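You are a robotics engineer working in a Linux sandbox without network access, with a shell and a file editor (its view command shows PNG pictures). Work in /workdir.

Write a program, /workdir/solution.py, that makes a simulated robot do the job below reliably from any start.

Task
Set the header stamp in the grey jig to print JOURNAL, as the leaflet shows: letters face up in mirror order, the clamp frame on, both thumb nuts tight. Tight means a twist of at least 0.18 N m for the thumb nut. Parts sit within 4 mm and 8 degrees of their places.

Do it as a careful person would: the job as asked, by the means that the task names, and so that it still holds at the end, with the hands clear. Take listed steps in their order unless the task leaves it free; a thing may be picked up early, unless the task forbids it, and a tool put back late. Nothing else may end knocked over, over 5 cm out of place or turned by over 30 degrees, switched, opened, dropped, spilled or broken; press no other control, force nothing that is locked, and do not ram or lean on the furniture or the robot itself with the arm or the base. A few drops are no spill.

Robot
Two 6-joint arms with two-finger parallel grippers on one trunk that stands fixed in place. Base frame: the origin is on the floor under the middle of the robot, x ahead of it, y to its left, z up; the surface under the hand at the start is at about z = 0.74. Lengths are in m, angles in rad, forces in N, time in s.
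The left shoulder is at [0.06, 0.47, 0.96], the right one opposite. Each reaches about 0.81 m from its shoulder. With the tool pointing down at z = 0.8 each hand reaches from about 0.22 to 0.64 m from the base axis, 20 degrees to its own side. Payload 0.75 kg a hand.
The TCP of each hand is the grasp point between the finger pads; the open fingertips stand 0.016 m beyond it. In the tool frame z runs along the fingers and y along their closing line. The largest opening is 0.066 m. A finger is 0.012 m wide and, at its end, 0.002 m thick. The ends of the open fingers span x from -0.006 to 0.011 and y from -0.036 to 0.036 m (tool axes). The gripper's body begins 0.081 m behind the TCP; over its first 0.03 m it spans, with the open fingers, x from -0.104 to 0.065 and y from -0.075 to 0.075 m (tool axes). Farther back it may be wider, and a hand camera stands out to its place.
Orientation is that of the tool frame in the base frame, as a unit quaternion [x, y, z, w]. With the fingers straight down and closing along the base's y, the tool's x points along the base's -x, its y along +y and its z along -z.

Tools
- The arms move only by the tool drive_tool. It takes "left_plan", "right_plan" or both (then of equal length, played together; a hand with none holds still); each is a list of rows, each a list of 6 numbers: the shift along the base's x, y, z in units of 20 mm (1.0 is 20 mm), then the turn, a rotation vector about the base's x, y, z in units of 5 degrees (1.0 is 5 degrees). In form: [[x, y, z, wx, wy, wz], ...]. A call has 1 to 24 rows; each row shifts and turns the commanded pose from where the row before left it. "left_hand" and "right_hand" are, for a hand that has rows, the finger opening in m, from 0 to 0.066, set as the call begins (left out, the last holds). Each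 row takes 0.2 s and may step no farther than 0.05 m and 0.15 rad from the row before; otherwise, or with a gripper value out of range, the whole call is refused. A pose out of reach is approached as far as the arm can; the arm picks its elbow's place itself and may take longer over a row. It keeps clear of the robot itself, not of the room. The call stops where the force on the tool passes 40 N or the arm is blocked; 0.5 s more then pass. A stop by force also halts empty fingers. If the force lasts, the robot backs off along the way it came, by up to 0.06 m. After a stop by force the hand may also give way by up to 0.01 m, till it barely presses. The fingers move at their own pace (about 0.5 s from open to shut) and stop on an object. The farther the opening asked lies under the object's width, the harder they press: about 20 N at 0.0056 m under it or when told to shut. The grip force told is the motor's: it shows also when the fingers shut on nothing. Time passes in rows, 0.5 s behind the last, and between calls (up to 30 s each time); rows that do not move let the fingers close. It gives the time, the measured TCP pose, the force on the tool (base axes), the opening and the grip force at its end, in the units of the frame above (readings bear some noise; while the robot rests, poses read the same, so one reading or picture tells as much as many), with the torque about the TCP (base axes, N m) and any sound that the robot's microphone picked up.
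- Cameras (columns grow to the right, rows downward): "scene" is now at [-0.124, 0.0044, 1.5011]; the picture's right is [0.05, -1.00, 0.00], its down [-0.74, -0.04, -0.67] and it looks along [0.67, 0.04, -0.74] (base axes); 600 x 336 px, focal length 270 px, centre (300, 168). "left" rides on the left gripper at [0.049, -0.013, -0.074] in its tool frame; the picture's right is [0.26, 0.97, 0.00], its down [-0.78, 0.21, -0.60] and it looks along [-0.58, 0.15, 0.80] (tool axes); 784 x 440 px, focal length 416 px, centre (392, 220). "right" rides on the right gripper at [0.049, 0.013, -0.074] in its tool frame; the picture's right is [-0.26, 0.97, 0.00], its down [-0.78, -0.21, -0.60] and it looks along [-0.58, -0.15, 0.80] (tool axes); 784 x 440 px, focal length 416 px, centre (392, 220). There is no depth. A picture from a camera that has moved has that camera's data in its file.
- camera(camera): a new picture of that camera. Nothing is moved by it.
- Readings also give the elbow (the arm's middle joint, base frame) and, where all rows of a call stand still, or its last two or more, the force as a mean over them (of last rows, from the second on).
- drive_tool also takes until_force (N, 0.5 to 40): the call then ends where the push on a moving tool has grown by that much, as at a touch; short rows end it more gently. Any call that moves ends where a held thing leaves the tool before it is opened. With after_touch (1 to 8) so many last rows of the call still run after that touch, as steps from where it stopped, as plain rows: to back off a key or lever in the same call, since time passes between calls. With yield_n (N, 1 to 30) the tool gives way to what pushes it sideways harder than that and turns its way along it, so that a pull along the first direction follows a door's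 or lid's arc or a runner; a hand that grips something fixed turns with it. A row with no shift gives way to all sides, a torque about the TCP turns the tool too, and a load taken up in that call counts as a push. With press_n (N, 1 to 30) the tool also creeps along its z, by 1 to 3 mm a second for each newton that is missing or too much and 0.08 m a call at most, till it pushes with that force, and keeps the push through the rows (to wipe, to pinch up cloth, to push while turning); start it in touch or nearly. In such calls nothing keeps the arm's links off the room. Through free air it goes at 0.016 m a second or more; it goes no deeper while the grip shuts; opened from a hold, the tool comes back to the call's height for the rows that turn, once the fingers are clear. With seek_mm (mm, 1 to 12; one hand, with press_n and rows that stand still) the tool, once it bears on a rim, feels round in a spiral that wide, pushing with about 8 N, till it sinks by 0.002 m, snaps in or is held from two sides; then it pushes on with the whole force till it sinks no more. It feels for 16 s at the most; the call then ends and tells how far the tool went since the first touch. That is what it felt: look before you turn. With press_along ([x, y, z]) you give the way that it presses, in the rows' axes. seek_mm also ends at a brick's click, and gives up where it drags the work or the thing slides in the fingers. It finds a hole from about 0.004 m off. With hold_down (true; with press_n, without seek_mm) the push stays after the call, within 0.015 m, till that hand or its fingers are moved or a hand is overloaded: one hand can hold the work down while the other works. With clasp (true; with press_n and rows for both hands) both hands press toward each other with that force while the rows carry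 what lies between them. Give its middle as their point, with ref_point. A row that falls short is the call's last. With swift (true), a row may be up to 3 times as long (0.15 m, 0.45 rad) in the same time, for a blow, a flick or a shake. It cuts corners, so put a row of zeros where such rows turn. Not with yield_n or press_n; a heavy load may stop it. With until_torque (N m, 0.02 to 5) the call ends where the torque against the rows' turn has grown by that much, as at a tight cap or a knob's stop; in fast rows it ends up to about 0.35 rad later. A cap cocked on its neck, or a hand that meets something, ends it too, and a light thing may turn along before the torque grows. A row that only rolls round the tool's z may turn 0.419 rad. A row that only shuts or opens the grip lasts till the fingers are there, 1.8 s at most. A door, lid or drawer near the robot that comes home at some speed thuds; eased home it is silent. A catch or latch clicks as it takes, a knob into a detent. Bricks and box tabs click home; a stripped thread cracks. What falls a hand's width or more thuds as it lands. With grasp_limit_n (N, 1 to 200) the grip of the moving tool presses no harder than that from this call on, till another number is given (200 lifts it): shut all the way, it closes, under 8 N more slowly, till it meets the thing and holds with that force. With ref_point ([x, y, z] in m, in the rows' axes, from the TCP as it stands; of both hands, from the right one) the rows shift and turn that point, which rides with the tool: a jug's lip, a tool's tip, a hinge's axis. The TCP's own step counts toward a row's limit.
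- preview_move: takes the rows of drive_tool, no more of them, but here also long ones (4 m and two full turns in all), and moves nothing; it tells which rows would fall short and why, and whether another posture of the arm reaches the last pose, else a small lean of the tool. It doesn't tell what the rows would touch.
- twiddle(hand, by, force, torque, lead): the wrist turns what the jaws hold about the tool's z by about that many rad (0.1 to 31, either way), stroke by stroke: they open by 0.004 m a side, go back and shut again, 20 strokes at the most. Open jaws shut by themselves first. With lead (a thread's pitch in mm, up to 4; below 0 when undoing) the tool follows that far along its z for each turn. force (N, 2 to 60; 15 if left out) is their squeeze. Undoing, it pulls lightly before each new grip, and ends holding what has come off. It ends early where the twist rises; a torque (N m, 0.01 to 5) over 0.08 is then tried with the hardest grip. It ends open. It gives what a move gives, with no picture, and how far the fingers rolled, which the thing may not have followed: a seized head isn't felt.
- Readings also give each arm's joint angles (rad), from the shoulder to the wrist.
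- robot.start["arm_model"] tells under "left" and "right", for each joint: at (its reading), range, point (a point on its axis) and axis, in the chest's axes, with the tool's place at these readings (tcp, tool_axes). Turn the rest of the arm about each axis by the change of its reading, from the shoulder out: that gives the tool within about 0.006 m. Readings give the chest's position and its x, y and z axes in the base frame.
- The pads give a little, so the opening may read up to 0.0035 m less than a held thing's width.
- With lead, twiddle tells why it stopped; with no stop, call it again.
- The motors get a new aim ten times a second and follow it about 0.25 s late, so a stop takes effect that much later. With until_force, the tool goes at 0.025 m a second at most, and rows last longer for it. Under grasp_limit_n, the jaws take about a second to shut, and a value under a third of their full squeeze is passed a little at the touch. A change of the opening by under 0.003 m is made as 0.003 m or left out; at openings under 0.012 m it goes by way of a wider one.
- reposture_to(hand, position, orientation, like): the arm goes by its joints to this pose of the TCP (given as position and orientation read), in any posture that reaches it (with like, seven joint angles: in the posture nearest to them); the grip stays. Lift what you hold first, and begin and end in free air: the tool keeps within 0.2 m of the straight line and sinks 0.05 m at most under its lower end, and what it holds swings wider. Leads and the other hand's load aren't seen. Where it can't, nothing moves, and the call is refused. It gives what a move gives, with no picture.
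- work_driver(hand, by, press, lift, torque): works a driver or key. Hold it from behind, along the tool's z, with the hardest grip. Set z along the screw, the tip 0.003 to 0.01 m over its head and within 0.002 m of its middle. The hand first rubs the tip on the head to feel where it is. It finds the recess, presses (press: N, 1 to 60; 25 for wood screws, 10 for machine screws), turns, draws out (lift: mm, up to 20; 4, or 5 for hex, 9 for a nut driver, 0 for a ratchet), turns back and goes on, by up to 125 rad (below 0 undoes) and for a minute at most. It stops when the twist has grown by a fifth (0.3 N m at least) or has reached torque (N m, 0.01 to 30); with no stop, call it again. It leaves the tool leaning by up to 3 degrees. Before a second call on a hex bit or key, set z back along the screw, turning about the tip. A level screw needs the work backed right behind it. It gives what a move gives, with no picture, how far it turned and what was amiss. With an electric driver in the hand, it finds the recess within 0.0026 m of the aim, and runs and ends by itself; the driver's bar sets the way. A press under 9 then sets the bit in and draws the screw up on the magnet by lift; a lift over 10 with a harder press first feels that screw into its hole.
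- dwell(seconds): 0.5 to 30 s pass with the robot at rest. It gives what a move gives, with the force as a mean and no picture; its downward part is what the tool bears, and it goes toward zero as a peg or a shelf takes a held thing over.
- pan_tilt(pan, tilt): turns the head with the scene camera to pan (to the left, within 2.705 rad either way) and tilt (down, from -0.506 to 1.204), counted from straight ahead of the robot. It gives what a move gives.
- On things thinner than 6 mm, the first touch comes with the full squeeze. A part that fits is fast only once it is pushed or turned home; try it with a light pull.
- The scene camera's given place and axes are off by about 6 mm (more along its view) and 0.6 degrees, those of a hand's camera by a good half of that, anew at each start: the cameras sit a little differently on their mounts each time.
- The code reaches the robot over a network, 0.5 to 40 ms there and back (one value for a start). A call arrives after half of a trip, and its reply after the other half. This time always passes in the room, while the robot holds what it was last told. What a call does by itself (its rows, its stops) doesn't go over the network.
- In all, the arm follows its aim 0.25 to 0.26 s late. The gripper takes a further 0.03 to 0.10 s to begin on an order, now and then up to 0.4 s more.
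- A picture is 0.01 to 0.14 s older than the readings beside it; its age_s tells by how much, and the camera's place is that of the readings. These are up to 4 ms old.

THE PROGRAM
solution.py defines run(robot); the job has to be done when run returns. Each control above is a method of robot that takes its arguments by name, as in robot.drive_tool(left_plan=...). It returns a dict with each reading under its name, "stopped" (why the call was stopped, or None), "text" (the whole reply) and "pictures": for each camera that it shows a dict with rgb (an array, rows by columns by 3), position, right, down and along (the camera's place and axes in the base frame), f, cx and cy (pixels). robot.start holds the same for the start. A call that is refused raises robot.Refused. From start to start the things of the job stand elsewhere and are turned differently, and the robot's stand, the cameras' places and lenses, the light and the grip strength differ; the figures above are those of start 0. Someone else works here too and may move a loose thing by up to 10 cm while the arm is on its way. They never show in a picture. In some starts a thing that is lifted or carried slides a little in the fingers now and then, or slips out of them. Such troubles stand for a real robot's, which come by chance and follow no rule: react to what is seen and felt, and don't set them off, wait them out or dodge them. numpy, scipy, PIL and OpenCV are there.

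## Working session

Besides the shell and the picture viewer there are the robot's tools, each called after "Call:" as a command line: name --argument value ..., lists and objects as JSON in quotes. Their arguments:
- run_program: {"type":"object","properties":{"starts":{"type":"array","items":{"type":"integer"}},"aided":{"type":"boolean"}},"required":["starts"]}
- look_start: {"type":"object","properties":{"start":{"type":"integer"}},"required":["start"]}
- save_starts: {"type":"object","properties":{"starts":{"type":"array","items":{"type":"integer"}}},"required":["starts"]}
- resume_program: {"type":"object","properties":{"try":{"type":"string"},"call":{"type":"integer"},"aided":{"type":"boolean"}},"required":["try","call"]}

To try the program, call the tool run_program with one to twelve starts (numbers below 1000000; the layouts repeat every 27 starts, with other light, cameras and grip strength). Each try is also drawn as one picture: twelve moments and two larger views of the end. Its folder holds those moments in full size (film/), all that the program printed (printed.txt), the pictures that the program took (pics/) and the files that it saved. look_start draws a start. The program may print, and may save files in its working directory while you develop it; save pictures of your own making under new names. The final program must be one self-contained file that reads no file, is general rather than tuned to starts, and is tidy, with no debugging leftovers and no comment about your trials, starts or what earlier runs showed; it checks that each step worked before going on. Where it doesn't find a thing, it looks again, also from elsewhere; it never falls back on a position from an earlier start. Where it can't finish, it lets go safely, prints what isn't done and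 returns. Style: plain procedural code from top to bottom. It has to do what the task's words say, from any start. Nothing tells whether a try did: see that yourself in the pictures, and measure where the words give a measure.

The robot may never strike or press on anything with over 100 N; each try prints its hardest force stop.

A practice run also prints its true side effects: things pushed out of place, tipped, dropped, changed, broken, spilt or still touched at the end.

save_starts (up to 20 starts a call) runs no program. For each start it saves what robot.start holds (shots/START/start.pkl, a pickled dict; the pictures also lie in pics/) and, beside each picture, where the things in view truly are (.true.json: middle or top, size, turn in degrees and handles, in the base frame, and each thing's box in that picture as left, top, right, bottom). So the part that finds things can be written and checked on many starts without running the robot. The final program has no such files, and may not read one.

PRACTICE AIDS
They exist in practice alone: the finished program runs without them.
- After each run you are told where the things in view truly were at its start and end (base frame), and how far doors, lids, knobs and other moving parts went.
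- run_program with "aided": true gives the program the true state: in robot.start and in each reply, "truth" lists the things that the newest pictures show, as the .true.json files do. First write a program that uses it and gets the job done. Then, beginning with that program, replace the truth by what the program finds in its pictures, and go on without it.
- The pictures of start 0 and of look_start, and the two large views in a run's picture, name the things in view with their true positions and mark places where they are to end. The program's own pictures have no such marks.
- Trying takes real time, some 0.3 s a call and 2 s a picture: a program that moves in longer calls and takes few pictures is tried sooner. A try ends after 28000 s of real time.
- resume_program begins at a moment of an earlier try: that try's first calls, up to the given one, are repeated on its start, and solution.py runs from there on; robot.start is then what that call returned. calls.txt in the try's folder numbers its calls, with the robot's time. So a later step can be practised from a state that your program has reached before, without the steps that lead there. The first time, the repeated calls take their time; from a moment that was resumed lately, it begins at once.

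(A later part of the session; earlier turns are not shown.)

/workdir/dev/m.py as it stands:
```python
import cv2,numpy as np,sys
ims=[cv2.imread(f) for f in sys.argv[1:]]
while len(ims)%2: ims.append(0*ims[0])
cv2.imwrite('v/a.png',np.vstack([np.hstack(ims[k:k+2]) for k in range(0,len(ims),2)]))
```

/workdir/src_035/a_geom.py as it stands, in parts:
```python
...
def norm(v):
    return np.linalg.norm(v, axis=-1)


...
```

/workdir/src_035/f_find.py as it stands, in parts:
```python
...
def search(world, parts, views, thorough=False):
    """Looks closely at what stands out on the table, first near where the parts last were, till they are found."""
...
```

```bash
cd /workdir && grep -n -E " O |LABEL" runs/036_start87/log.txt | cut -c1-220; python3 dev/nutstat.py 36
```

```text
48:[48 112s]   noticed O  473.3 -179.2 743.1 -0.1 -0.0 7.3 lean 0 | truth-est [-7.3 -1.8  0.4] yaw -0.3 tilt 0
80:[66 142s]  SEATED O False 1.9 -165.6 -26.9 -0.1 -0.0 7.1 in stamp 1.4 -201.6 3.1 -0.1 -0.0 7.1
81:[66 142s] PART O real 219s cpu 31s
82:[66 142s]  plan O right cost 4.5 final True w 20.0 tool in part [ 0.   1.2 35.6] z [-0.    0.26 -0.97] x [-0.   1.   0.3] to 471.3 -13.6 770.0 0.0 0.0 0.2 lean 0
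85:[69 151s]   refind O False score 0.03 alike 0.11 n 127 moved -1.2 1.7 -0.1 -0.2 -0.1 0.4 | truth-est [ -0.  -53.6   0.5] yaw -0.7 tilt 0
86:[69 151s]   noticed O FALLEN 521.8 -212.2 743.7 -0.1 -0.1 -4.5 lean 0 | truth-est [-6.8 -1.8 -0.2] yaw -0.5 tilt 0
87:[69 151s]  SEATED O False 50.5 -198.6 -26.3 -0.1 -0.1 -4.7 in stamp 49.9 -234.7 3.7 -0.1 -0.1 -4.7
88:[69 151s]  plan O right cost 7.0 final False w 20.0 tool in part [-0.  0. 36.] z [ 0. -0. -1.] x [-0.  1. -0.] to 365.0 -5.0 740.0 0.0 0.0 0.0 lean 0
90:[71 161s]   refind O True score 0.88 alike 0.53 n 94 moved 0.3 0.5 0.2 -0.1 -0.0 -0.0 | truth-est [-7.1 -2.3 -0.4] yaw -0.5 tilt 0
91:[71 161s]   noticed O  522.1 -211.8 743.6 -0.1 -0.0 -4.5 lean 0 | truth-est [-7.1 -2.2 -0.1] yaw -0.5 tilt 0
92:[71 161s]  SEATED O False 50.8 -198.3 -26.4 -0.1 -0.0 -4.7 in stamp 50.2 -234.3 3.6 -0.1 -0.0 -4.7
94:[73 166s]   refind O True score 0.85 alike 0.82 n 142 moved -0.1 0.1 0.1 0.0 -0.2 0.2 | truth-est [-6.9 -2.3 -0.2] yaw -0.7 tilt 0
95:[73 166s]  LABEL O False 522.0 -211.7 743.7 -0.3 0.2 175.7
96:[73 166s]  SEATED O False 50.6 -198.2 -26.3 -0.3 0.2 175.5 in stamp 50.0 -234.3 3.7 -0.3 0.2 175.5
97:[73 166s] PART O real 253s cpu 40s
98:[73 166s]  plan O right cost 4.6 final True w 20.0 tool in part [ 0.   1.2 35.6] z [-0.    0.26 -0.97] x [-0.   1.   0.3] to 471.3 -13.6 770.0 0.0 0.0 0.2 lean 0
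100:[75 171s]   refind O True score 0.85 alike 0.87 n 127 moved 0.5 0.4 0.7 0.1 0.1 -0.1 | truth-est [-7.5 -2.7 -0.9] yaw -0.6 tilt 0
101:[75 171s]  SEATED O False 51.1 -197.7 -25.6 -0.1 -0.0 175.4 in stamp 50.5 -233.8 4.4 -0.1 -0.0 175.4
123:[92 197s]   refind O True score 0.83 alike 0.83 n 123 moved 0.1 0.5 0.5 0.1 0.1 0.2 | truth-est [-7.2 -2.6 -1.7] yaw -0.7 tilt 0
125:[92 197s]  SEATED O True 0.6 2.3 1.2 -0.5 0.2 0.5 in stamp 0.6 -33.0 31.2 -0.5 0.2 0.5
155:[111 225s]   refind O True score 0.80 alike 0.80 n 103 moved -0.5 -0.2 0.6 -0.1 0.1 -0.1 | truth-est [-6.7 -2.4 -2.2] yaw -0.6 tilt 0
299:[195 359s]   refind O True score 0.88 alike 0.87 n 106 moved 0.8 -3.4 -1.6 1.0 -0.5 -0.8 | truth-est [-7.4 -1.8 -0.7] yaw 0.2 tilt 0
036_start10 l c 5.8 slant 28 xz -0.5 x 463.0 seatF S(-3.5,-1.0,-2.7) GT0.70 LF GT0.74 S(1.2,-2.6,8.7) W(1.2,2.4,58.8) W(2.8,3.7,57.3) GF0.43 S(1.0,-1.8,6.8) W(0.3,2.7,57.0) W(1.4,5.0,56.1) GF0.45 S(-0.1,-2.1,6.1) W(-0.2,1.4,54.4) seatF
036_start10 l c 11.4 slant 38 xz -0.6 x 461.9 seatF S(0.8,-0.7,2.3) GT0.70 LF GT0.63 GT0.62 S(-2.0,-1.1,3.6) seatF
036_start10 r c 0.1 slant 0 xz -0.0 x 461.9 seatF S(0.7,-0.8,-0.8) seatF
036_start10 r c 0.1 slant 0 xz -0.0 x 461.7 seatF S(1.0,1.1,1.5) GT0.66 LF GT0.65 LF GT0.65 LF GT0.67 LF GT0.67 LF GT0.68 S(1.3,1.5,3.6) seatF
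036_start10 r c 0.1 slant 0 xz -0.0 x 461.7 seatF S(-1.8,-1.8,-3.2) GT0.69 LF GT0.68 LF GT0.72 LF GT0.69 LF GT0.61 LF GT0.64 S(-0.0,-0.5,5.7) seatF
036_start10 r c 0.1 slant 0 xz -0.0 x 461.6 seatF S(-0.3,-2.5,-0.9) GF0.35 GF0.38 LF GT0.59 LF GT0.69 LF GT0.69 LF GT0.72 S(1.1,-0.3,4.8) seatF
036_start10 r c 0.1 slant 0 xz -0.0 x 461.6 seatF S(-0.8,-0.1,0.6) GT0.71 LF GT0.63 LF GT0.71 LF GT0.71 LF GT0.71 LF GT0.70 S(1.0,0.7,3.4) seatF
036_start10 r c 0.1 slant 0 xz -0.0 x 461.4 seatF S(-0.3,0.3,1.0) GT0.68 LF GT0.64 LF GT0.65 LF GT0.69 LF GT0.69 LF GT0.71 S(-1.1,-1.0,3.1) seatF
036_start10 r c 0.1 slant 0 xz -0.0 x 461.3 seatF S(0.2,-0.4,-0.0) GT0.72 LF GT0.68 LF GT0.69 LF GT0.70 LF GT0.62 LF GT0.66 S(0.4,-0.7,4.0) seatF
036_start10 r c 0.1 slant 0 xz -0.0 x 461.3 seatF S(-0.2,-1.3,-1.6) GT0.69 LF GT0.67 LF GT0.68 LF GT0.65 LF GT0.67 LF GT0.72 S(0.6,-0.4,4.4) seatF
036_start10 r c 0.1 slant 0 xz -0.0 x 461.3 seatF S(-0.7,-0.4,-0.5) GT0.70 LF GT0.63 LF GT0.60 LF GT0.63 LF GT0.62 LF GT0.73 S(-0.4,0.5,3.5) seatF
036_start10 r c 0.1 slant 0 xz -0.0 x 461.3 seatF S(-0.5,-1.4,-1.0) GT0.68 LF GT0.66 LF GT0.60 LF GT0.59 LF GT0.62 LF GT0.66 S(0.4,-0.0,3.8) seatF
036_start10 r c 0.1 slant 0 xz -0.0 x 461.3 seatF S(0.7,-0.5,-0.3) GT0.67 LF GT0.64 LF GT0.66 LF GT0.66 LF GT0.64 LF GT0.68 S(1.4,1.5,3.1) seatF
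036_start10 r c 0.1 slant 0 xz -0.0 x 461.3 seatF S(0.7,-0.4,0.6) GT0.67 LF GT0.67 LF GT0.64 LF GT0.65 LF GT0.61 LF GT0.66 S(1.1,0.2,2.7)
036_start10 r c 0.0 slant 0 xz -0.0 x 461.9 seatF S(-0.5,-0.2,-1.4) GT0.70 S(-0.1,0.4,1.2) seatT
036_start10 r c 5.2 slant 26 xz -0.4 x 461.2 seatF S(0.2,0.7,-0.2) GT0.69 S(2.3,2.2,7.5) W(-0.8,-0.8,52.2) seatT
036_start10 r c 0.1 slant 0 xz -0.0 x 466.3 seatF S(-1.2,-1.1,-1.3) GT0.68 S(3.0,2.4,6.4) W(-0.7,0.4,51.6) seatT
036_start10 l c 0.3 slant 8 xz -0.1 x 467.0 seatF S(0.9,-0.5,0.4) GT0.70 S(-0.2,-0.1,1.1) seatT
036_start10 l c 8.2 slant 32 xz -0.5 x 462.7 seatF S(-1.0,0.4,-1.7) GT0.62 S(0.2,0.0,0.8) seatT
036_start10 l c 0.0 slant 0 xz -0.0 x 464.1 seatF S(0.5,0.1,-0.2) GT0.71 S(0.1,-0.6,1.0) seatT
036_start10 r c 0.0 slant 0 xz -0.0 x 464.3 seatF S(-0.1,-0.3,-0.8) GT0.75 S(-0.7,0.4,0.9) seatT
036_start10 r c 1.8 slant 16 xz 0.3 x 464.1 seatF S(0.6,0.5,0.3) GT0.66 S(2.4,1.2,6.8) W(0.9,-0.3,52.4) seatT
036_start81 r c 0.0 slant 0 xz -0.0 x 462.8 seatF S(-0.4,-0.9,-1.2) GT0.72 S(1.6,0.7,5.7) W(-0.2,0.2,51.1) seatT
036_start81 r c 5.1 slant 26 xz -0.4 x 462.9 seatF S(-0.3,-2.2,-0.5) GT0.75 S(1.6,1.2,8.1) W(1.1,1.3,57.7) W(2.0,2.6,56.9) GF0.54 S(0.3,0.4,3.4) seatF
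036_start83 r c 0.1 slant 0 xz -0.0 x 512.5 seatF S(-0.5,-1.9,-1.6) GT0.76 S(1.8,1.4,8.2) W(1.2,-0.8,58.5) W(3.3,-2.4,58.3) GT0.69 S(2.3,1.4,8.1) W(1.7,-1.8,58.2) W(3.2,-3.2,58.1) GT0.65 S(-0.7,0.1,1.8) seatT
036_start83 l c 4.1 slant 22 xz -0.4 x 513.4 seatF S(-1.3,1.2,-1.4) GT0.64 S(0.9,-0.7,3.1) seatT
036_start87 l c 6.5 slant 30 xz -0.5 x 472.3 seatF S(-2.5,1.7,-3.0) GT0.67 S(-0.1,0.1,0.6) seatT
036_start87 l c 4.5 slant 26 xz -0.4 x 472.1 seatF S(0.4,-0.2,-0.0) GT0.62 S(-0.6,-0.2,0.7) seatT
036_start96 l c 5.6 slant 28 xz -0.5 x 463.8 seatF S(-0.6,0.1,-0.5) GT0.64 S(-0.2,0.6,1.0) seatT
036_start96 l c 0.0 slant 0 xz -0.0 x 461.8 seatF S(-0.1,-0.3,0.8) GT0.75 S(1.8,-2.0,7.3) W(-0.1,0.7,51.9) seatT
036_start98 r c 0.0 slant 0 xz -0.0 x 465.0 seatF S(-0.1,-1.5,-1.7) GF0.41 GF0.39 S(0.2,0.3,5.8) W(-1.3,2.0,48.7) seatT
036_start98 r c 5.6 slant 26 xz -0.4 x 464.7 seatF S(-0.5,0.5,-0.3) GT0.69 S(2.1,2.1,5.4) W(-0.8,-0.1,50.9) seatT
```

```bash
cd /workdir && awk -F'[][ ]' '$2>=244 && $2<=300' runs/036_start100/log.txt | cut -c1-200; ls runs/036_start100/d2[4-9]* runs/036_start100/d3* runs/036_start100/d40*
```

```text
[244 437s]     travel left True [462.  46. 838.] miss -0.6 -2.5 2.7 -0.4 -0.2 -0.1 gap 55.5
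[245 438s]    fingers 66.0 -> 66.1 force 0.0
[246 438s]   refind frame True score 0.76 alike 0.81 n 138 moved 0.1 0.6 -1.0 0.5 0.2 -0.1 | truth-est [ 2.2 -0.5 -0.1] yaw -0.6 tilt 0
[246 438s]  SEATED frame True 0.9 -1.1 0.1 -0.4 0.0 0.4 in stamp 0.9 -1.1 38.1 -0.4 0.0 0.4
[246 438s]  SEATED first nut False 203.5 346.1 -51.8 0.0 -0.1 -0.1 in stamp 204.3 253.5 0.2 0.0 -0.1 -0.1
[246 438s] PART first nut real 640s cpu 72s
[246 438s]  plan first nut left cost 5.8 final True w 25.5 tool in part [-5.2  0.  20.9] z [ 0.47  0.   -0.88] x [-0.9  0.  -0.5] to 463.0 -71.5 792.0 0.0 0.0 -49.9 lean 0
[247 444s]     travel left True [624. 275. 831.] miss 1.1 -0.6 -0.8 -0.3 0.5 0.2 gap 66.1
[248 444s]   refind first nut True score 0.81 alike 0.85 n 141 moved 1.7 -0.5 0.2 0.1 0.2 0.0 | truth-est [ 3.7 -3.  -0.9] yaw 34.0 tilt 0
[248 444s]  SEATED first nut False 205.3 345.6 -51.6 0.1 0.1 -0.1 in stamp 206.0 253.0 0.4 0.1 0.1 -0.1
[249 446s]       miss -1.0 0.1 -1.1 0.1 -0.2 0.2 elbow 0.92
[249 446s]    line_up True -1.0 0.2 -1.1 0.1 -0.2 0.2 z 4.4
[250 447s]    sink -3.5 -1.0 -2.7 -0.1 0.4 -0.3 in stamp 202.5 252.0 -2.3 0.1 0.5 -0.4
[251 448s]    fingers 0 -> 24.3 force 32.9
[251 448s]  plan left left cost 4.6 final True w 25.5 tool in part [-6.5  2.3 18.3] z [ 0.46  0.   -0.89] x [-0.9 -0.  -0.5] to 463.0 -71.5 792.0 0.0 0.0 -49.9 lean 0
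[252 452s]     travel left True [461. -65. 836.] miss 0.9 1.6 -1.2 0.4 -0.0 0.1 gap 24.3
[253 452s]   grip True score 0.70 alike 0.00 n 92 moved 0.2 0.9 1.3 -0.1 1.4 0.0 gap 24.3 | truth-est [ 4.7 -2.  -2.5] yaw 35.8 tilt 2
[254 454s]       miss -1.0 0.4 1.2 -0.0 0.1 -0.4 elbow 0.66
[255 456s]       miss 0.4 1.5 -0.7 0.2 0.3 -0.1 elbow 0.65
[256 458s]       miss -2.4 -1.7 -0.9 0.1 -0.0 -0.1 elbow 0.65
[257 459s]       miss 1.5 0.4 2.1 -0.4 -0.0 0.3 elbow 0.65
[258 461s]       miss -1.4 -1.2 -0.7 0.2 0.0 -0.2 elbow 0.64
[259 463s]       miss 3.1 3.0 -0.6 -0.0 -0.1 0.3 elbow 0.66
[259 463s]    line_up False 3.1 3.0 -0.5 -0.0 -0.1 0.3 z 61.0
[259 463s]  plan left left cost 4.7 final True w 25.5 tool in part [-6.2  1.3 17. ] z [ 0.47  0.02 -0.88] x [-0.9  0.  -0.5] to 463.0 -71.5 792.0 0.0 0.0 -49.9 lean 0
[260 466s]     travel left True [460. -66. 835.] miss -2.4 -1.7 -1.5 -0.2 0.1 0.0 gap 24.3
[261 466s]   grip True score 0.74 alike 0.00 n 94 moved -0.0 0.1 0.1 0.1 0.4 0.0 gap 24.3 | truth-est [ 4.3 -1.9 -2.1] yaw 36.8 tilt 3
[262 467s]       miss -0.2 1.6 -0.6 0.2 0.0 -0.1 elbow 0.67
[263 469s]       miss -0.3 -0.2 0.8 0.2 -0.3 -0.2 elbow 0.66
[263 469s]    line_up True -0.2 -0.2 0.8 0.2 -0.3 -0.2 z 61.0
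[264 470s]    sink 1.2 -2.6 8.7 -0.4 -0.7 -0.3 in stamp 1.2 -94.7 59.7 -0.1 -0.8 -50.3
[265 474s]    swing 16 [2.5 0.  0. ] in stamp 1.2 -94.5 58.8 -0.8 -1.4 -50.2
[266 478s]    swing 16 [2. 0. 0.] in stamp 2.8 -95.8 57.3 -0.5 -1.3 -50.1
[266 478s]  plan left left cost 4.7 final True w 25.5 tool in part [-6.2  1.2 16.8] z [ 0.48  0.02 -0.88] x [-0.9  0.  -0.5] to 463.0 -71.5 792.0 0.0 0.0 -59.9 lean 0
[267 481s]     travel left True [461. -66. 835.] miss 1.8 0.3 0.5 0.2 -0.0 -0.1 gap 24.3
[268 481s]   grip False score 0.43 alike 0.00 n 91 moved 0.5 -2.2 2.2 -1.9 -1.6 -0.0 gap 24.3 | truth-est [ 4.8 -0.8 -4.1] yaw 39.0 tilt 23
[269 483s]       miss -0.1 1.0 -0.4 -0.0 0.1 0.2 elbow 0.67
[270 485s]       miss -2.7 0.6 -0.8 0.3 0.3 -0.0 elbow 0.67
[271 487s]       miss 0.8 -0.7 -0.7 -0.3 -0.3 0.0 elbow 0.67
[272 489s]       miss 1.7 -0.8 2.2 -0.1 0.2 -0.2 elbow 0.64
[273 490s]       miss 0.2 1.1 -1.7 -0.0 0.1 0.2 elbow 0.67
[273 490s]    line_up True 0.2 1.1 -1.7 -0.0 0.1 0.2 z 61.0
[274 492s]    sink 1.0 -1.8 6.8 -0.7 -0.3 0.1 in stamp 1.0 -93.9 57.8 -0.5 -0.7 -59.9
[275 495s]    swing 16 [2.5 0.  0. ] in stamp 0.3 -94.8 57.0 -0.5 -1.5 -59.9
[276 499s]    swing 16 [2. 0. 0.] in stamp 1.4 -97.1 56.1 -0.5 -1.3 -60.0
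[276 499s]  plan left left cost 4.7 final True w 25.5 tool in part [-6.2  1.2 16.8] z [ 0.48  0.02 -0.88] x [-0.9  0.  -0.5] to 463.0 -71.5 792.0 0.0 0.0 -59.9 lean 0
[277 502s]     travel left True [461. -66. 835.] miss 0.2 -1.0 1.5 -0.0 -0.2 0.0 gap 24.3
[278 502s]   grip False score 0.45 alike 0.00 n 95 moved -1.4 2.8 -3.0 1.1 -0.5 0.0 gap 24.3 | truth-est [ 6.2 -6.1  2. ] yaw 38.8 tilt 29
[279 505s]       miss 0.4 0.7 -2.4 0.1 0.3 -0.1 elbow 0.66
[280 507s]       miss -2.6 -1.4 -1.2 0.1 -0.3 -0.1 elbow 0.67
[281 509s]       miss 0.9 0.8 1.1 -0.1 -0.0 -0.1 elbow 0.67
[282 510s]       miss 0.6 0.2 -0.5 0.0 -0.0 0.1 elbow 0.66
[282 510s]    line_up True 0.6 0.2 -0.5 0.0 -0.0 0.1 z 61.0
[283 512s]    sink -0.1 -2.1 6.1 -0.5 -0.2 -0.0 in stamp -0.1 -94.2 57.1 -0.3 -0.4 -60.0
[284 515s]    swing 16 [2.5 0.  0. ] in stamp -0.2 -93.5 54.4 -0.3 -0.9 -59.9
[285 516s]    fingers 40.5 -> 40.3 force 0.1
[286 518s]     travel left True [461. -66. 835.] miss 2.2 -0.1 1.7 -0.3 -0.0 -0.0 gap 40.3
[287 519s]    fingers 66.0 -> 66.1 force 0.0
[288 519s]   refind first nut False score 0.35 alike 0.72 n 160 moved 5.5 -6.0 15.9 155.3 90.6 1.7 | truth-est [-1.6  3.  -3.8] yaw -42.5 tilt 43
[289 529s]     travel left True [300. 400. 980.] miss 0.1 -1.4 3.1 -0.1 -0.6 0.1 gap 66.1
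[292 533s]     travel right True [ 375. -162.  903.] miss 0.4 -2.3 -1.3 -0.4 0.1 -0.0 gap 65.7
[294 538s]     travel right True [434. -60. 880.] miss -1.3 2.4 -1.2 0.2 0.2 0.3 gap 65.7
[295 538s]   stamp right True score 0.70 alike 0.00 n 127 seen-model -0.3 -0.3 -0.0 -0.0 0.3 0.0 rest -0.2 -0.2 0.0 0.0 0.3 0.0
[296 542s]     travel right True [ 261. -124.  903.] miss 2.5 -1.2 2.6 0.1 -0.3 -0.3 gap 65.7
[298 548s]     travel right True [ 272. -295.  903.] miss -1.7 1.8 1.2 0.3 0.1 0.0 gap 65.7
[300 552s]     travel right True [359. -71. 895.] miss -0.8 -3.5 -2.5 -1.0 0.5 0.3 gap 65.7
runs/036_start100/d246_refind.jpg
runs/036_start100/d248_refind.jpg
runs/036_start100/d253_grip.jpg
runs/036_start100/d261_grip.jpg
runs/036_start100/d268_grip.jpg
runs/036_start100/d278_grip.jpg
runs/036_start100/d288_refind.jpg
runs/036_start100/d406_notice.jpg
runs/036_start100/d409_notice.jpg
runs/036_start100/d409_refind.jpgls: cannot access 'runs/036_start100/d3*': No such file or directory
```

```bash
cd /workdir && R=runs/036_start100; python3 dev/m.py $R/d253_grip.jpg $R/d261_grip.jpg $R/d268_grip.jpg $R/d278_grip.jpg $R/d288_refind.jpg $R/d409_refind.jpg 2>&1 | tail -1; ls $R | grep -E 'd2[5-8]'
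```

```text
d253_grip.jpg
d261_grip.jpg
d268_grip.jpg
d278_grip.jpg
d288_refind.jpg
```

View /workdir/v/a.png

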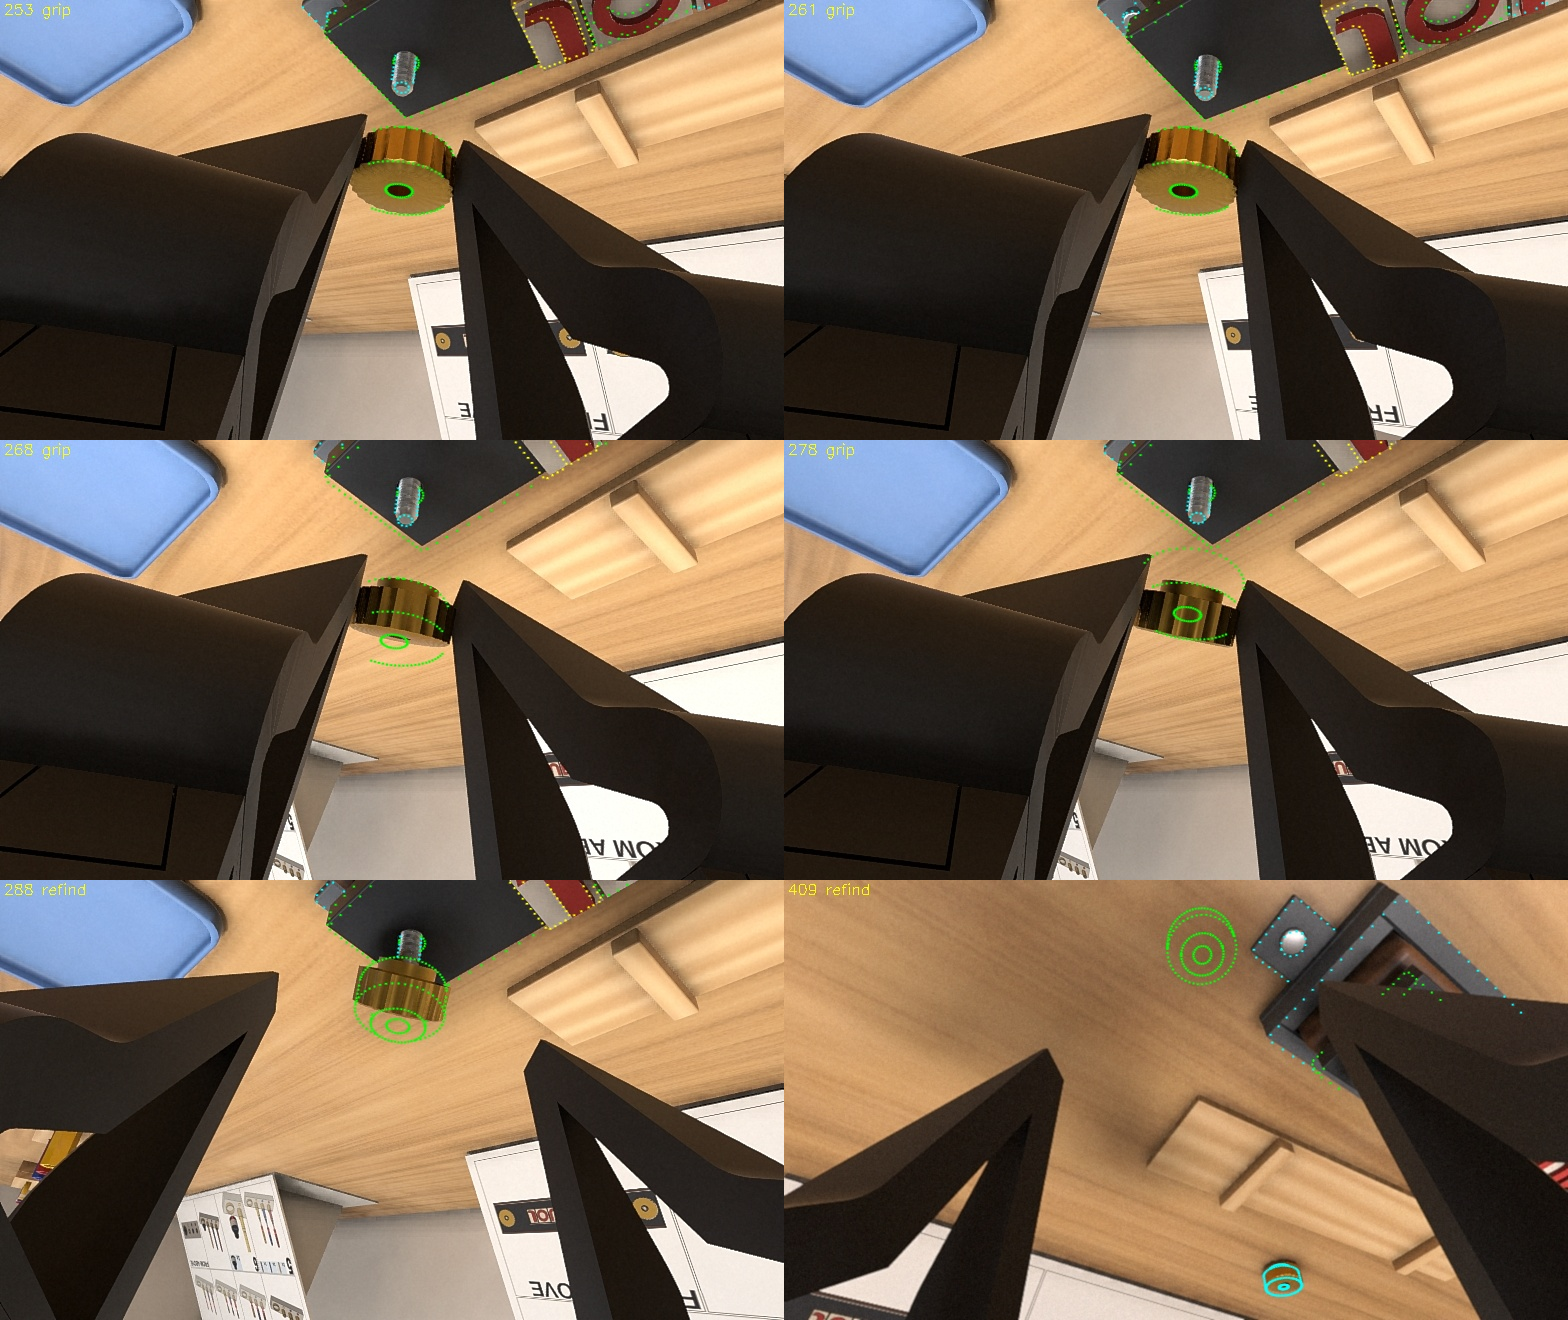

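```bash
cd /workdir && cat dev/load.py dev/vis.py; cat > dev/nutbias.py <<'E'
import re,glob,sys,pickle,numpy as np
np.set_printoptions(precision=1,suppress=True)
R=[]
for f in sorted(glob.glob('runs/03[0-36]*/log.txt')):
    L=open(f).read().split('\n'); V={v.call:v for v in pickle.load(open(f[:-7]+'views.pkl','rb'))}; nut=False; first=True
    for l in L:
        if 'PART' in l: nut='nut' in l; first=True
        m=re.search(r'plan (\w+) \w+ cost [\d.]+ final (\w+) w 25.5 .* z \[(.*?)\] .* to (\S+) (\S+)',l)
        if m: fin=m[2]=='True'; goal=np.array([float(m[4]),float(m[5])]); z=np.array(m[3].split(),float)
        m=re.search(r'\[(\d+) .*grip True score ([\d.]+).*moved (\S+) (\S+) (\S+) .*truth-est \[(.*?)\]',l)
        if m and nut and fin and first:
            first=False; v=V[int(m[1])]
            st=[t for u in V.values() for t in u.truth if t['name']=='header stamp block'][0]['centre']; st=np.array(st)*1000
            stud=st[:2]+[0,92.1*np.sign(goal[1]-st[1])]
            e=np.array(m[6].split(),float)-np.r_[stud-goal,0]
            mv=np.array([m[3],m[4],m[5]],float)
            d=v.tool[:3,3]+11*v.tool[:3,2]-v.cam[:3,3]; d/=np.linalg.norm(d)
            h=d[:2]/np.linalg.norm(d[:2])
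            R.append((np.degrees(np.arccos(-d[2])),e@d,e[:2]@h,e[2],np.cross(h,e[:2]),(e+mv)@d,(e+mv)[:2]@h,(e+mv)[2],np.cross(h,(e+mv)[:2]),float(m[2])))
R=np.array(sorted(R)); print('view slant, err along view, level along, z, across | same before the fit, score'); print(R)
for a,b in((0,36),(36,52),(52,90)):
    s=R[(R[:,0]>a)&(R[:,0]<=b)]; print(len(s),s.mean(0),s.std(0))
E
python3 dev/nutbias.py 2>&1 | grep -v Deprec
```

```text
import glob as _g
for f in sorted(_g.glob('/workdir/src/*.py'))+['/workdir/dev/vis.py']: exec(compile(open(f).read(),f,'exec'))
import json,pickle,sys,time,glob
def loadpic(f):
    d=json.load(open(f[:-4]+'.json'));d['rgb']=cv2.imread(f)[:,:,::-1];return d
def camof(d): return pose(np.array(d['position'])*1000,Rotation.from_matrix(np.array([d['right'],d['down'],d['along']]).T).as_matrix())
def draw(view,items,sc=1,crop=None,others=()):
    im=cv2.resize(np.ascontiguousarray(view.rgb[:,:,::-1]).astype(np.uint8),None,fx=sc,fy=sc,interpolation=cv2.INTER_CUBIC)
    cs,_=cv2.findContours((~view.free).astype(np.uint8),cv2.RETR_LIST,cv2.CHAIN_APPROX_SIMPLE);cv2.polylines(im,[c*sc for c in cs],True,(255,0,255),1)
    for k,(sh,T) in enumerate(items):
        P,_=seen_edges(view,sh,T,[i for j,i in enumerate(items) if j!=k])
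        for u in (project(view,carry(T,P))+.5)*sc-.5: cv2.circle(im,tuple(int(x) for x in np.round(u*16)),14,[(0,255,0),(255,255,0),(0,255,255)][k%3],-1,cv2.LINE_AA,4)
    if crop is not None: im=im[crop[1]*sc:crop[3]*sc,crop[0]*sc:crop[2]*sc]
    return im
def sheet(ims,cols,out):
    h=max(i.shape[0] for i in ims);w=max(i.shape[1] for i in ims);M=np.zeros((-(-len(ims)//cols)*h,cols*w,3),np.uint8)
    for k,i in enumerate(ims): M[k//cols*h:k//cols*h+i.shape[0],k%cols*w:k%cols*w+i.shape[1]]=i
    cv2.imwrite(out,M)
np.set_printoptions(precision=2,suppress=True,linewidth=200)
def fmt(s): return np.round(np.r_[s[:3],np.degrees(s[3:])],2)
def load_world(f):
    s=pickle.load(open(f,'rb'));w=Bag(parts=new_parts(),**{k:s[k] for k in ('stamp','sights','arms','doubt')},rests=[(REST,T) for T in s['rests']],mirages=[])
    w.bare=np.unpackbits(s['bare'])[:GROUND[...,0].size].reshape(GROUND.shape[:2])>0
    for n,d in s['parts'].items(): vars(w.parts[n]).update(d)
    return w
def mkview(v):
    view=new_view(dict(rgb=v.rgb,f=v.f,cx=v.centre[0]+.5,cy=v.centre[1]+.5),v.cam);view.free=finger_mask(view,v.tool,v.gap);return view
  R.append((np.degrees(np.arccos(-d[2])),e@d,e[:2]@h,e[2],np.cross(h,e[:2]),(e+mv)@d,(e+mv)[:2]@h,(e+mv)[2],np.cross(h,(e+mv)[:2]),float(m[2])))
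view slant, err along view, level along, z, across | same before the fit, score
[[12.7  0.6  0.5 -0.5  0.8  1.3  0.3 -1.3  0.1  0.8]
 [13.9  0.9  0.1 -0.9  0.2 -0.2 -0.1  0.2 -0.2  0.7]
 [27.9  0.6  0.3 -0.5 -0.3  1.   0.2 -1.  -0.5  0.7]
 [29.2 -0.4 -0.1  0.4 -0.3 -0.6 -0.8  0.2 -0.   0.8]
 [29.5  1.6  1.  -1.3 -0.4  1.5  0.6 -1.4  0.4  0.8]
 [29.6  1.9  1.6 -1.2  0.4  1.5  1.7 -0.8  0.3  0.7]
 [29.6  0.4  0.9  0.1 -0.1  0.5  0.5 -0.3 -0.   0.8]
 [29.8  0.2  0.9  0.3  0.1 -0.3  0.7  0.7  0.6  0.7]
 [29.8 -0.7 -0.2  0.7  0.6 -1.4 -0.4  1.4  1.3  0.7]
 [30.   0.2  0.4  0.   0.5 -1.4 -0.2  1.5  0.6  0.8]
 [30.3  0.7  0.5 -0.5 -0.5  1.4  0.3 -1.4 -1.   0.7]
 [30.4  1.1  0.7 -0.9 -0.3  1.7  0.6 -1.6 -0.3  0.7]
 [30.6  1.1  1.4 -0.4 -0.6  2.3  1.3 -1.9 -0.8  0.8]
 [31.   1.6  1.5 -0.9  0.1  1.1  0.7 -0.9  0.2  0.7]
 [31.5  0.9  0.8 -0.6 -0.3  1.2  0.4 -1.1 -1.   0.8]
 [31.7  1.2  1.3 -0.6  0.   1.   0.7 -0.8  0.3  0.7]
 [31.7  0.8  0.6 -0.6  0.9  0.7  0.5 -0.5  0.6  0.8]
 [32.2  0.6  0.2 -0.6 -0.2  0.7  0.9 -0.3 -0.3  0.7]
 [32.4  1.5  1.3 -1.   0.3  0.1  0.4  0.2 -1.1  0.8]
 [32.4  1.   1.2 -0.4  0.1  0.5  0.4 -0.3 -0.2  0.7]
 [32.4 -1.9 -0.9  1.6  0.7 -2.6 -0.9  2.5  2.6  0.6]
 [32.4  0.2  0.3 -0.   0.2 -1.  -0.5  0.9 -0.4  0.7]
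 [32.7  0.3  0.9  0.2  0.4 -1.1  0.1  1.4  0.4  0.7]
 [32.7  1.   1.2 -0.4 -0.4  0.3  0.7  0.1 -1.   0.7]
 [32.8  0.1  0.5  0.2  0.2 -1.  -0.2  1.1  0.2  0.7]
 [32.8  2.1  1.9 -1.2  0.   0.4  0.9  0.1 -1.4  0.7]
 [32.8  0.8  1.4  0.   0.1  0.7  1.1 -0.1  0.5  0.7]
 [32.8  0.1  0.4  0.1  0.2  0.2 -0.1 -0.3  0.3  0.7]
 [33.1  0.4  0.4 -0.2  0.6  0.1  0.2  0.   1.1  0.7]
 [33.1  1.   1.  -0.6  0.9  0.6  0.5 -0.4  0.9  0.7]
 [33.4  0.7  1.  -0.2  0.8  0.4  0.6  0.   1.1  0.7]
 [33.9  0.   0.2  0.1 -0.4 -0.8 -0.3  0.8 -0.   0.7]
 [37.2  0.9  0.3 -0.9  0.1  0.5  0.1 -0.5  0.4  0.7]
 [38.5  0.5  0.6 -0.2 -0.3 -0.   0.2  0.2 -0.5  0.7]
 [39.6  0.9  0.9 -0.4 -0.5  0.8  0.6 -0.6 -1.9  0.7]
 [42.5  1.9  1.6 -1.1 -0.1  0.4  0.4 -0.2  0.3  0.8]
 [42.6  0.1  0.8  0.6 -0.3 -0.3  0.4  0.8  0.1  0.6]
 [43.8 -3.4 -2.7  2.1 -0.8 -1.1 -0.3  1.2 -2.2  0.7]
 [45.   2.5  2.2 -1.3 -0.2  2.2  2.  -1.1 -0.4  0.7]
 [49.4  0.5  1.2  0.6  1.1  0.1  0.9  1.   0.6  0.6]
 [52.1 -3.5 -2.7  2.2  0.2 -0.   0.6  0.8 -1.3  0.6]
 [54.3  1.5  1.6 -0.3 -0.4  2.1  2.  -0.7 -0.8  0.6]
 [55.6  1.7  1.6 -0.6 -0.6  0.6  0.4 -0.5 -0.7  0.7]
 [55.9  2.1  2.  -0.7  0.2  1.4  1.3 -0.5  0.   0.7]
 [56.1  2.5  2.  -1.6 -0.5  0.1 -0.1 -0.3 -2.4  0.8]
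 [56.5  3.9  3.  -2.5  0.6  2.8  2.6 -1.2  1.4  0.7]
 [56.8  0.1  0.4  0.5 -0.   0.7  0.8 -0.1  0.3  0.7]
 [57.3 -0.6  0.6  2.1  0.5 -0.5  0.8  2.2  0.   0.6]
 [57.4  0.2  0.7  0.7 -0.6  1.   1.1 -0.1 -1.2  0.6]
 [60.9 -0.4 -0.5 -0.1 -0.2  0.4  0.1 -0.5 -2.   0.6]
 [61.2  0.4  1.   1.   0.7  0.1  0.8  1.1  1.5  0.7]
 [61.4 -0.4 -0.1  0.7 -0.1  0.7  1.   0.2 -0.5  0.6]
 [66.5  0.4  0.3 -0.4  1.   2.7  2.5 -1.  -0.2  0.6]
 [67.4  1.7  1.2 -1.6 -0.3  2.   1.6 -1.4 -0.8  0.7]]
32 [30.3  0.6  0.7 -0.3  0.1  0.3  0.3 -0.1  0.1  0.7] [4.6 0.8 0.6 0.6 0.4 1.1 0.6 1.  0.8 0. ]
8 [42.3  0.5  0.6 -0.1 -0.1  0.3  0.5  0.1 -0.4  0.7] [3.7 1.6 1.4 1.1 0.5 0.9 0.7 0.8 1.  0. ]
14 [58.5  0.7  0.8 -0.   0.   1.   1.1 -0.1 -0.5  0.7] [4.3 1.7 1.3 1.3 0.5 1.  0.8 0.9 1.1 0. ]
```

```bash
cd /workdir && python3 dev/m.py runs/036_start87/d069_notice.jpg runs/036_start87/d071_refind.jpg runs/036_start87/d073_refind.jpg runs/036_start100/d406_notice.jpg; awk -F'[][ ]' '$2>=66 && $2<=75' runs/036_start87/log.txt | cut -c1-200; grep -n -A32 'PART second nut' runs/036_start81/log.txt | grep -v "      miss" | cut -c1-180 | head -60
```

```text
[66 142s]   stamp left True score 0.92 alike 0.00 n 447 seen-model 0.0 -0.3 -0.1 0.1 0.2 0.0 rest 0.0 -0.2 -0.1 0.1 0.2 -0.0
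[66 142s]   refind J True score 0.82 alike 0.90 n 74 moved 0.4 0.5 0.5 -0.0 -0.1 -0.4 | truth-est [-6.1 -1.8 -0.9] yaw 0.0 tilt 0
[66 142s]  SEATED J True -0.2 0.0 0.4 -1.0 -0.2 -0.2 in stamp -0.2 -50.9 30.4 -1.0 -0.2 -0.2
[66 142s]  SEATED O False 1.9 -165.6 -26.9 -0.1 -0.0 7.1 in stamp 1.4 -201.6 3.1 -0.1 -0.0 7.1
[66 142s] PART O real 219s cpu 31s
[66 142s]  plan O right cost 4.5 final True w 20.0 tool in part [ 0.   1.2 35.6] z [-0.    0.26 -0.97] x [-0.   1.   0.3] to 471.3 -13.6 770.0 0.0 0.0 0.2 lean 0
[67 147s]     travel left True [300. 400. 980.] miss 0.8 -1.5 3.2 -0.3 0.1 -0.3 gap 66.0
[68 151s]     travel right True [ 475. -192.  831.] miss 1.5 -1.4 -1.7 -0.4 0.0 0.0 gap 66.0
[69 151s]   refind O False score 0.03 alike 0.11 n 127 moved -1.2 1.7 -0.1 -0.2 -0.1 0.4 | truth-est [ -0.  -53.6   0.5] yaw -0.7 tilt 0
[69 151s]   noticed O FALLEN 521.8 -212.2 743.7 -0.1 -0.1 -4.5 lean 0 | truth-est [-6.8 -1.8 -0.2] yaw -0.5 tilt 0
[69 151s]  SEATED O False 50.5 -198.6 -26.3 -0.1 -0.1 -4.7 in stamp 49.9 -234.7 3.7 -0.1 -0.1 -4.7
[69 151s]  plan O right cost 7.0 final False w 20.0 tool in part [-0.  0. 36.] z [ 0. -0. -1.] x [-0.  1. -0.] to 365.0 -5.0 740.0 0.0 0.0 0.0 lean 0
[70 161s]     travel right True [ 522. -212.  830.] miss -0.8 0.1 -0.5 0.1 0.3 -0.0 gap 66.0
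[71 161s]   refind O True score 0.88 alike 0.53 n 94 moved 0.3 0.5 0.2 -0.1 -0.0 -0.0 | truth-est [-7.1 -2.3 -0.4] yaw -0.5 tilt 0
[71 161s]   noticed O  522.1 -211.8 743.6 -0.1 -0.0 -4.5 lean 0 | truth-est [-7.1 -2.2 -0.1] yaw -0.5 tilt 0
[71 161s]  SEATED O False 50.8 -198.3 -26.4 -0.1 -0.0 -4.7 in stamp 50.2 -234.3 3.6 -0.1 -0.0 -4.7
[72 166s]     travel right True [ 495. -203.  837.] miss 0.3 1.6 0.1 -0.1 0.1 -0.2 gap 66.0
[73 166s]   refind O True score 0.85 alike 0.82 n 142 moved -0.1 0.1 0.1 0.0 -0.2 0.2 | truth-est [-6.9 -2.3 -0.2] yaw -0.7 tilt 0
[73 166s]  LABEL O False 522.0 -211.7 743.7 -0.3 0.2 175.7
[73 166s]  SEATED O False 50.6 -198.2 -26.3 -0.3 0.2 175.5 in stamp 50.0 -234.3 3.7 -0.3 0.2 175.5
[73 166s] PART O real 253s cpu 40s
[73 166s]  plan O right cost 4.6 final True w 20.0 tool in part [ 0.   1.2 35.6] z [-0.    0.26 -0.97] x [-0.   1.   0.3] to 471.3 -13.6 770.0 0.0 0.0 0.2 lean 0
[74 171s]     travel right True [ 523. -199.  831.] miss -0.7 -0.7 0.2 0.2 0.0 0.3 gap 66.0
[75 171s]   refind O True score 0.85 alike 0.87 n 127 moved 0.5 0.4 0.7 0.1 0.1 -0.1 | truth-est [-7.5 -2.7 -0.9] yaw -0.6 tilt 0
[75 171s]  SEATED O False 51.1 -197.7 -25.6 -0.1 -0.0 175.4 in stamp 50.5 -233.8 4.4 -0.1 -0.0 175.4
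508:[375 674s] PART second nut real 948s cpu 92s
509-[375 674s]  plan second nut right cost 5.1 final True w 25.5 tool in part [-4.5  1.6 21. ] z [ 0.41 -0.15 -0.9 ] x [-0.8  0.3 -0.4] to 462.9 62.3 792.0 0.0 0.0 50.0 lean 0
510-[376 679s]     travel right True [ 345. -149.  831.] miss -1.0 2.2 0.5 -0.1 0.2 -0.1 gap 65.6
511-[377 679s]   refind second nut True score 0.82 alike 0.85 n 140 moved -0.0 0.5 0.4 -0.1 -0.0 0.0 | truth-est [ 3.1 -0.7 -1. ] yaw 6.0 tilt 0
512-[377 679s]  SEATED second nut False -81.0 -224.6 -51.5 -0.1 -0.0 0.0 in stamp -80.9 -132.6 0.5 -0.1 -0.0 0.0
514-[378 681s]    line_up True 0.6 0.6 0.8 0.2 -0.3 -0.2 z 4.5
515-[379 682s]    sink -0.3 -2.2 -0.5 -0.2 -0.1 -0.1 in stamp -81.3 -134.7 -0.1 -0.3 -0.1 -0.1
516-[380 683s]    fingers 0 -> 24.8 force 26.2
517-[380 683s]  plan right right cost 4.3 final True w 25.5 tool in part [-4.6 -0.6 20.5] z [ 0.41 -0.15 -0.9 ] x [-0.8  0.3 -0.4] to 462.9 62.3 792.0 0.0 0.0 70.0 lean 0
518-[381 688s]     travel right True [462.  58. 838.] miss 0.2 -4.3 -4.1 -0.5 0.0 0.1 gap 24.8
519-[382 688s]   grip True score 0.75 alike 0.00 n 99 moved -0.3 -2.8 1.3 -1.6 2.2 -0.1 gap 24.8 | truth-est [ 3.9  0.7 -1.6] yaw 4.9 tilt 1
524-[386 697s]    line_up True 0.1 -0.2 -1.0 0.3 -0.0 0.0 z 61.0
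525-[387 698s]    sink 1.6 1.2 8.1 0.7 -0.4 0.2 in stamp 1.6 93.3 59.1 0.3 -0.8 70.2
526-[388 701s]    swing 16 [2.5 0.  0. ] in stamp 1.1 93.4 57.7 0.3 -1.1 70.0
527-[389 705s]    swing 16 [2. 0. 0.] in stamp 2.0 94.7 56.9 -0.1 -0.9 70.1
528-[389 705s]  plan right right cost 4.6 final True w 25.5 tool in part [-2.6  0.6 19.1] z [ 0.45 -0.18 -0.88] x [-0.8  0.3 -0.5] to 462.9 62.3 792.0 0.0 0.0 70.0 lean 0
529-[390 708s]     travel right True [461.  60. 837.] miss -0.4 1.0 -0.6 -0.1 0.3 0.1 gap 24.5
530-[391 708s]   grip False score 0.54 alike 0.00 n 99 moved -1.1 -0.6 3.0 -0.2 0.5 -0.0 gap 24.5 | truth-est [ 4.6  1.2 -2.8] yaw -2.0 tilt 16
533-[393 713s]    line_up True -0.2 -0.5 0.4 -0.0 -0.5 -0.0 z 61.0
534-[394 714s]    sink 0.3 0.4 3.4 0.4 -0.3 -0.1 in stamp 0.3 92.5 54.4 0.2 -0.5 69.9
535-[395 716s]    fingers 40.5 -> 40.5 force 0.0
536-[396 718s]     travel right True [461.  60. 837.] miss 1.6 -1.5 0.8 0.2 -0.1 0.1 gap 40.5
537-[397 719s]    fingers 66.0 -> 66.0 force 0.1
538-[398 719s]   refind second nut True score 0.50 alike 0.82 n 163 moved -0.2 -0.2 14.0 -169.0 61.7 -0.4 | truth-est [ 2.  -0.6 -3.9] yaw 25.2 tilt 0
539-[398 719s]  SEATED second nut False 0.1 0.2 16.4 -102.8 147.1 0.3 in stamp 0.1 92.3 68.4 -102.9 147.1 0.3
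540:[398 719s] PART second nut real 1018s cpu 100s
541-[398 719s]  plan second nut left cost 48.0 final False w 25.5 tool in part [-8.5 -1.5 -3.1] z [0.78 0.14 0.62] x [ 0.6  0.1 -0.8] to 305.0 46.5 752.6 64.3 76.6 -76.6 lean 90
542-[399 726s]     travel right True [ 300. -400.  980.] miss -1.5 2.9 3.0 -0.0 -0.4 0.2 gap 66.0
543-[400 730s]     travel left True [492. 113. 852.] miss -0.9 0.6 -2.8 0.6 0.4 -0.5 gap 66.0
544-[401 730s]   refind second nut True score 0.71 alike 0.57 n 140 moved 0.6 0.7 -15.4 169.0 -61.7 0.2 | truth-est [ 1.4 -1.2 -1.5] yaw -3.0 tilt 0
545-[401 730s]  SEATED second nut True 0.7 0.9 1.0 0.3 -0.4 70.0 in stamp 0.7 93.0 53.0 0.3 -0.4 70.0
546-[401 730s]  SEATED second nut True 0.7 0.9 1.0 0.3 -0.4 70.0 in stamp 0.7 93.0 53.0 0.3 -0.4 70.0
547:[401 730s] PART second nut real 1030s cpu 103s
548-[402 734s]     travel left True [463.  63. 838.] miss -2.2 0.7 -3.1 0.2 0.6 0.4 gap 66.0
549-[403 734s]    fingers 38.0 -> 38.1 force 0.0
550-[404 735s]    fingers 38.0 -> 38.1 force 0.1
553-[408 740s]    line_up True -0.4 0.1 0.7 0.0 -0.1 -0.1 z 57.0
554-[409 742s]    fingers 0 -> 24.3 force 26.5
555-[410 747s]    roll 5.70 True q5 2.84 twist 0.06 gap 24.1 pads [-0.1 92.4 56.3]
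556-[411 748s]    fingers 38.0 -> 38.2 force 0.1
559-[415 756s]    line_up True 0.9 -0.3 -0.3 0.2 0.3 0.0 z 57.0
560-[416 757s]    fingers 0 -> 24.3 force 26.8
561-[417 762s]    roll 5.70 True q5 2.85 twist 0.06 gap 24.1 pads [ 0.2 92.  54.5]
562-[418 763s]    fingers 38.0 -> 38.2 force 0.1
564-[421 769s]    line_up True 0.4 1.0 -1.2 0.2 -0.1 -0.1 z 57.0
565-[422 770s]    fingers 0 -> 24.3 force 26.7
566-[423 775s]    roll 5.70 True q5 2.84 twist 0.03 gap 24.1 pads [ 0.3 92.6 53.9]
567-[424 776s]    fingers 38.0 -> 38.2 force 0.0
569-[427 782s]    line_up True 0.5 -0.3 1.3 -0.1 -0.2 0.0 z 57.0
570-[428 783s]    fingers 0 -> 24.5 force 26.7
571-[429 787s]    roll 5.70 True q5 2.84 twist 0.06 gap 24.1 pads [-0.3 92.6 56.3]
572-[430 788s]    fingers 38.0 -> 38.2 force 0.0
574-[433 794s]    line_up True 0.4 -0.1 -1.0 -0.1 0.2 0.0 z 57.0
575-[434 795s]    fingers 0 -> 24.5 force 27.2
576-[435 799s]    roll 5.70 True q5 2.84 twist 0.03 gap 24.1 pads [-0.2 92.3 54.4]
577-[436 800s]    fingers 38.0 -> 38.2 force 0.1
579-[439 806s]    line_up True 0.7 -0.4 1.5 -0.1 -0.2 0.2 z 57.0
```

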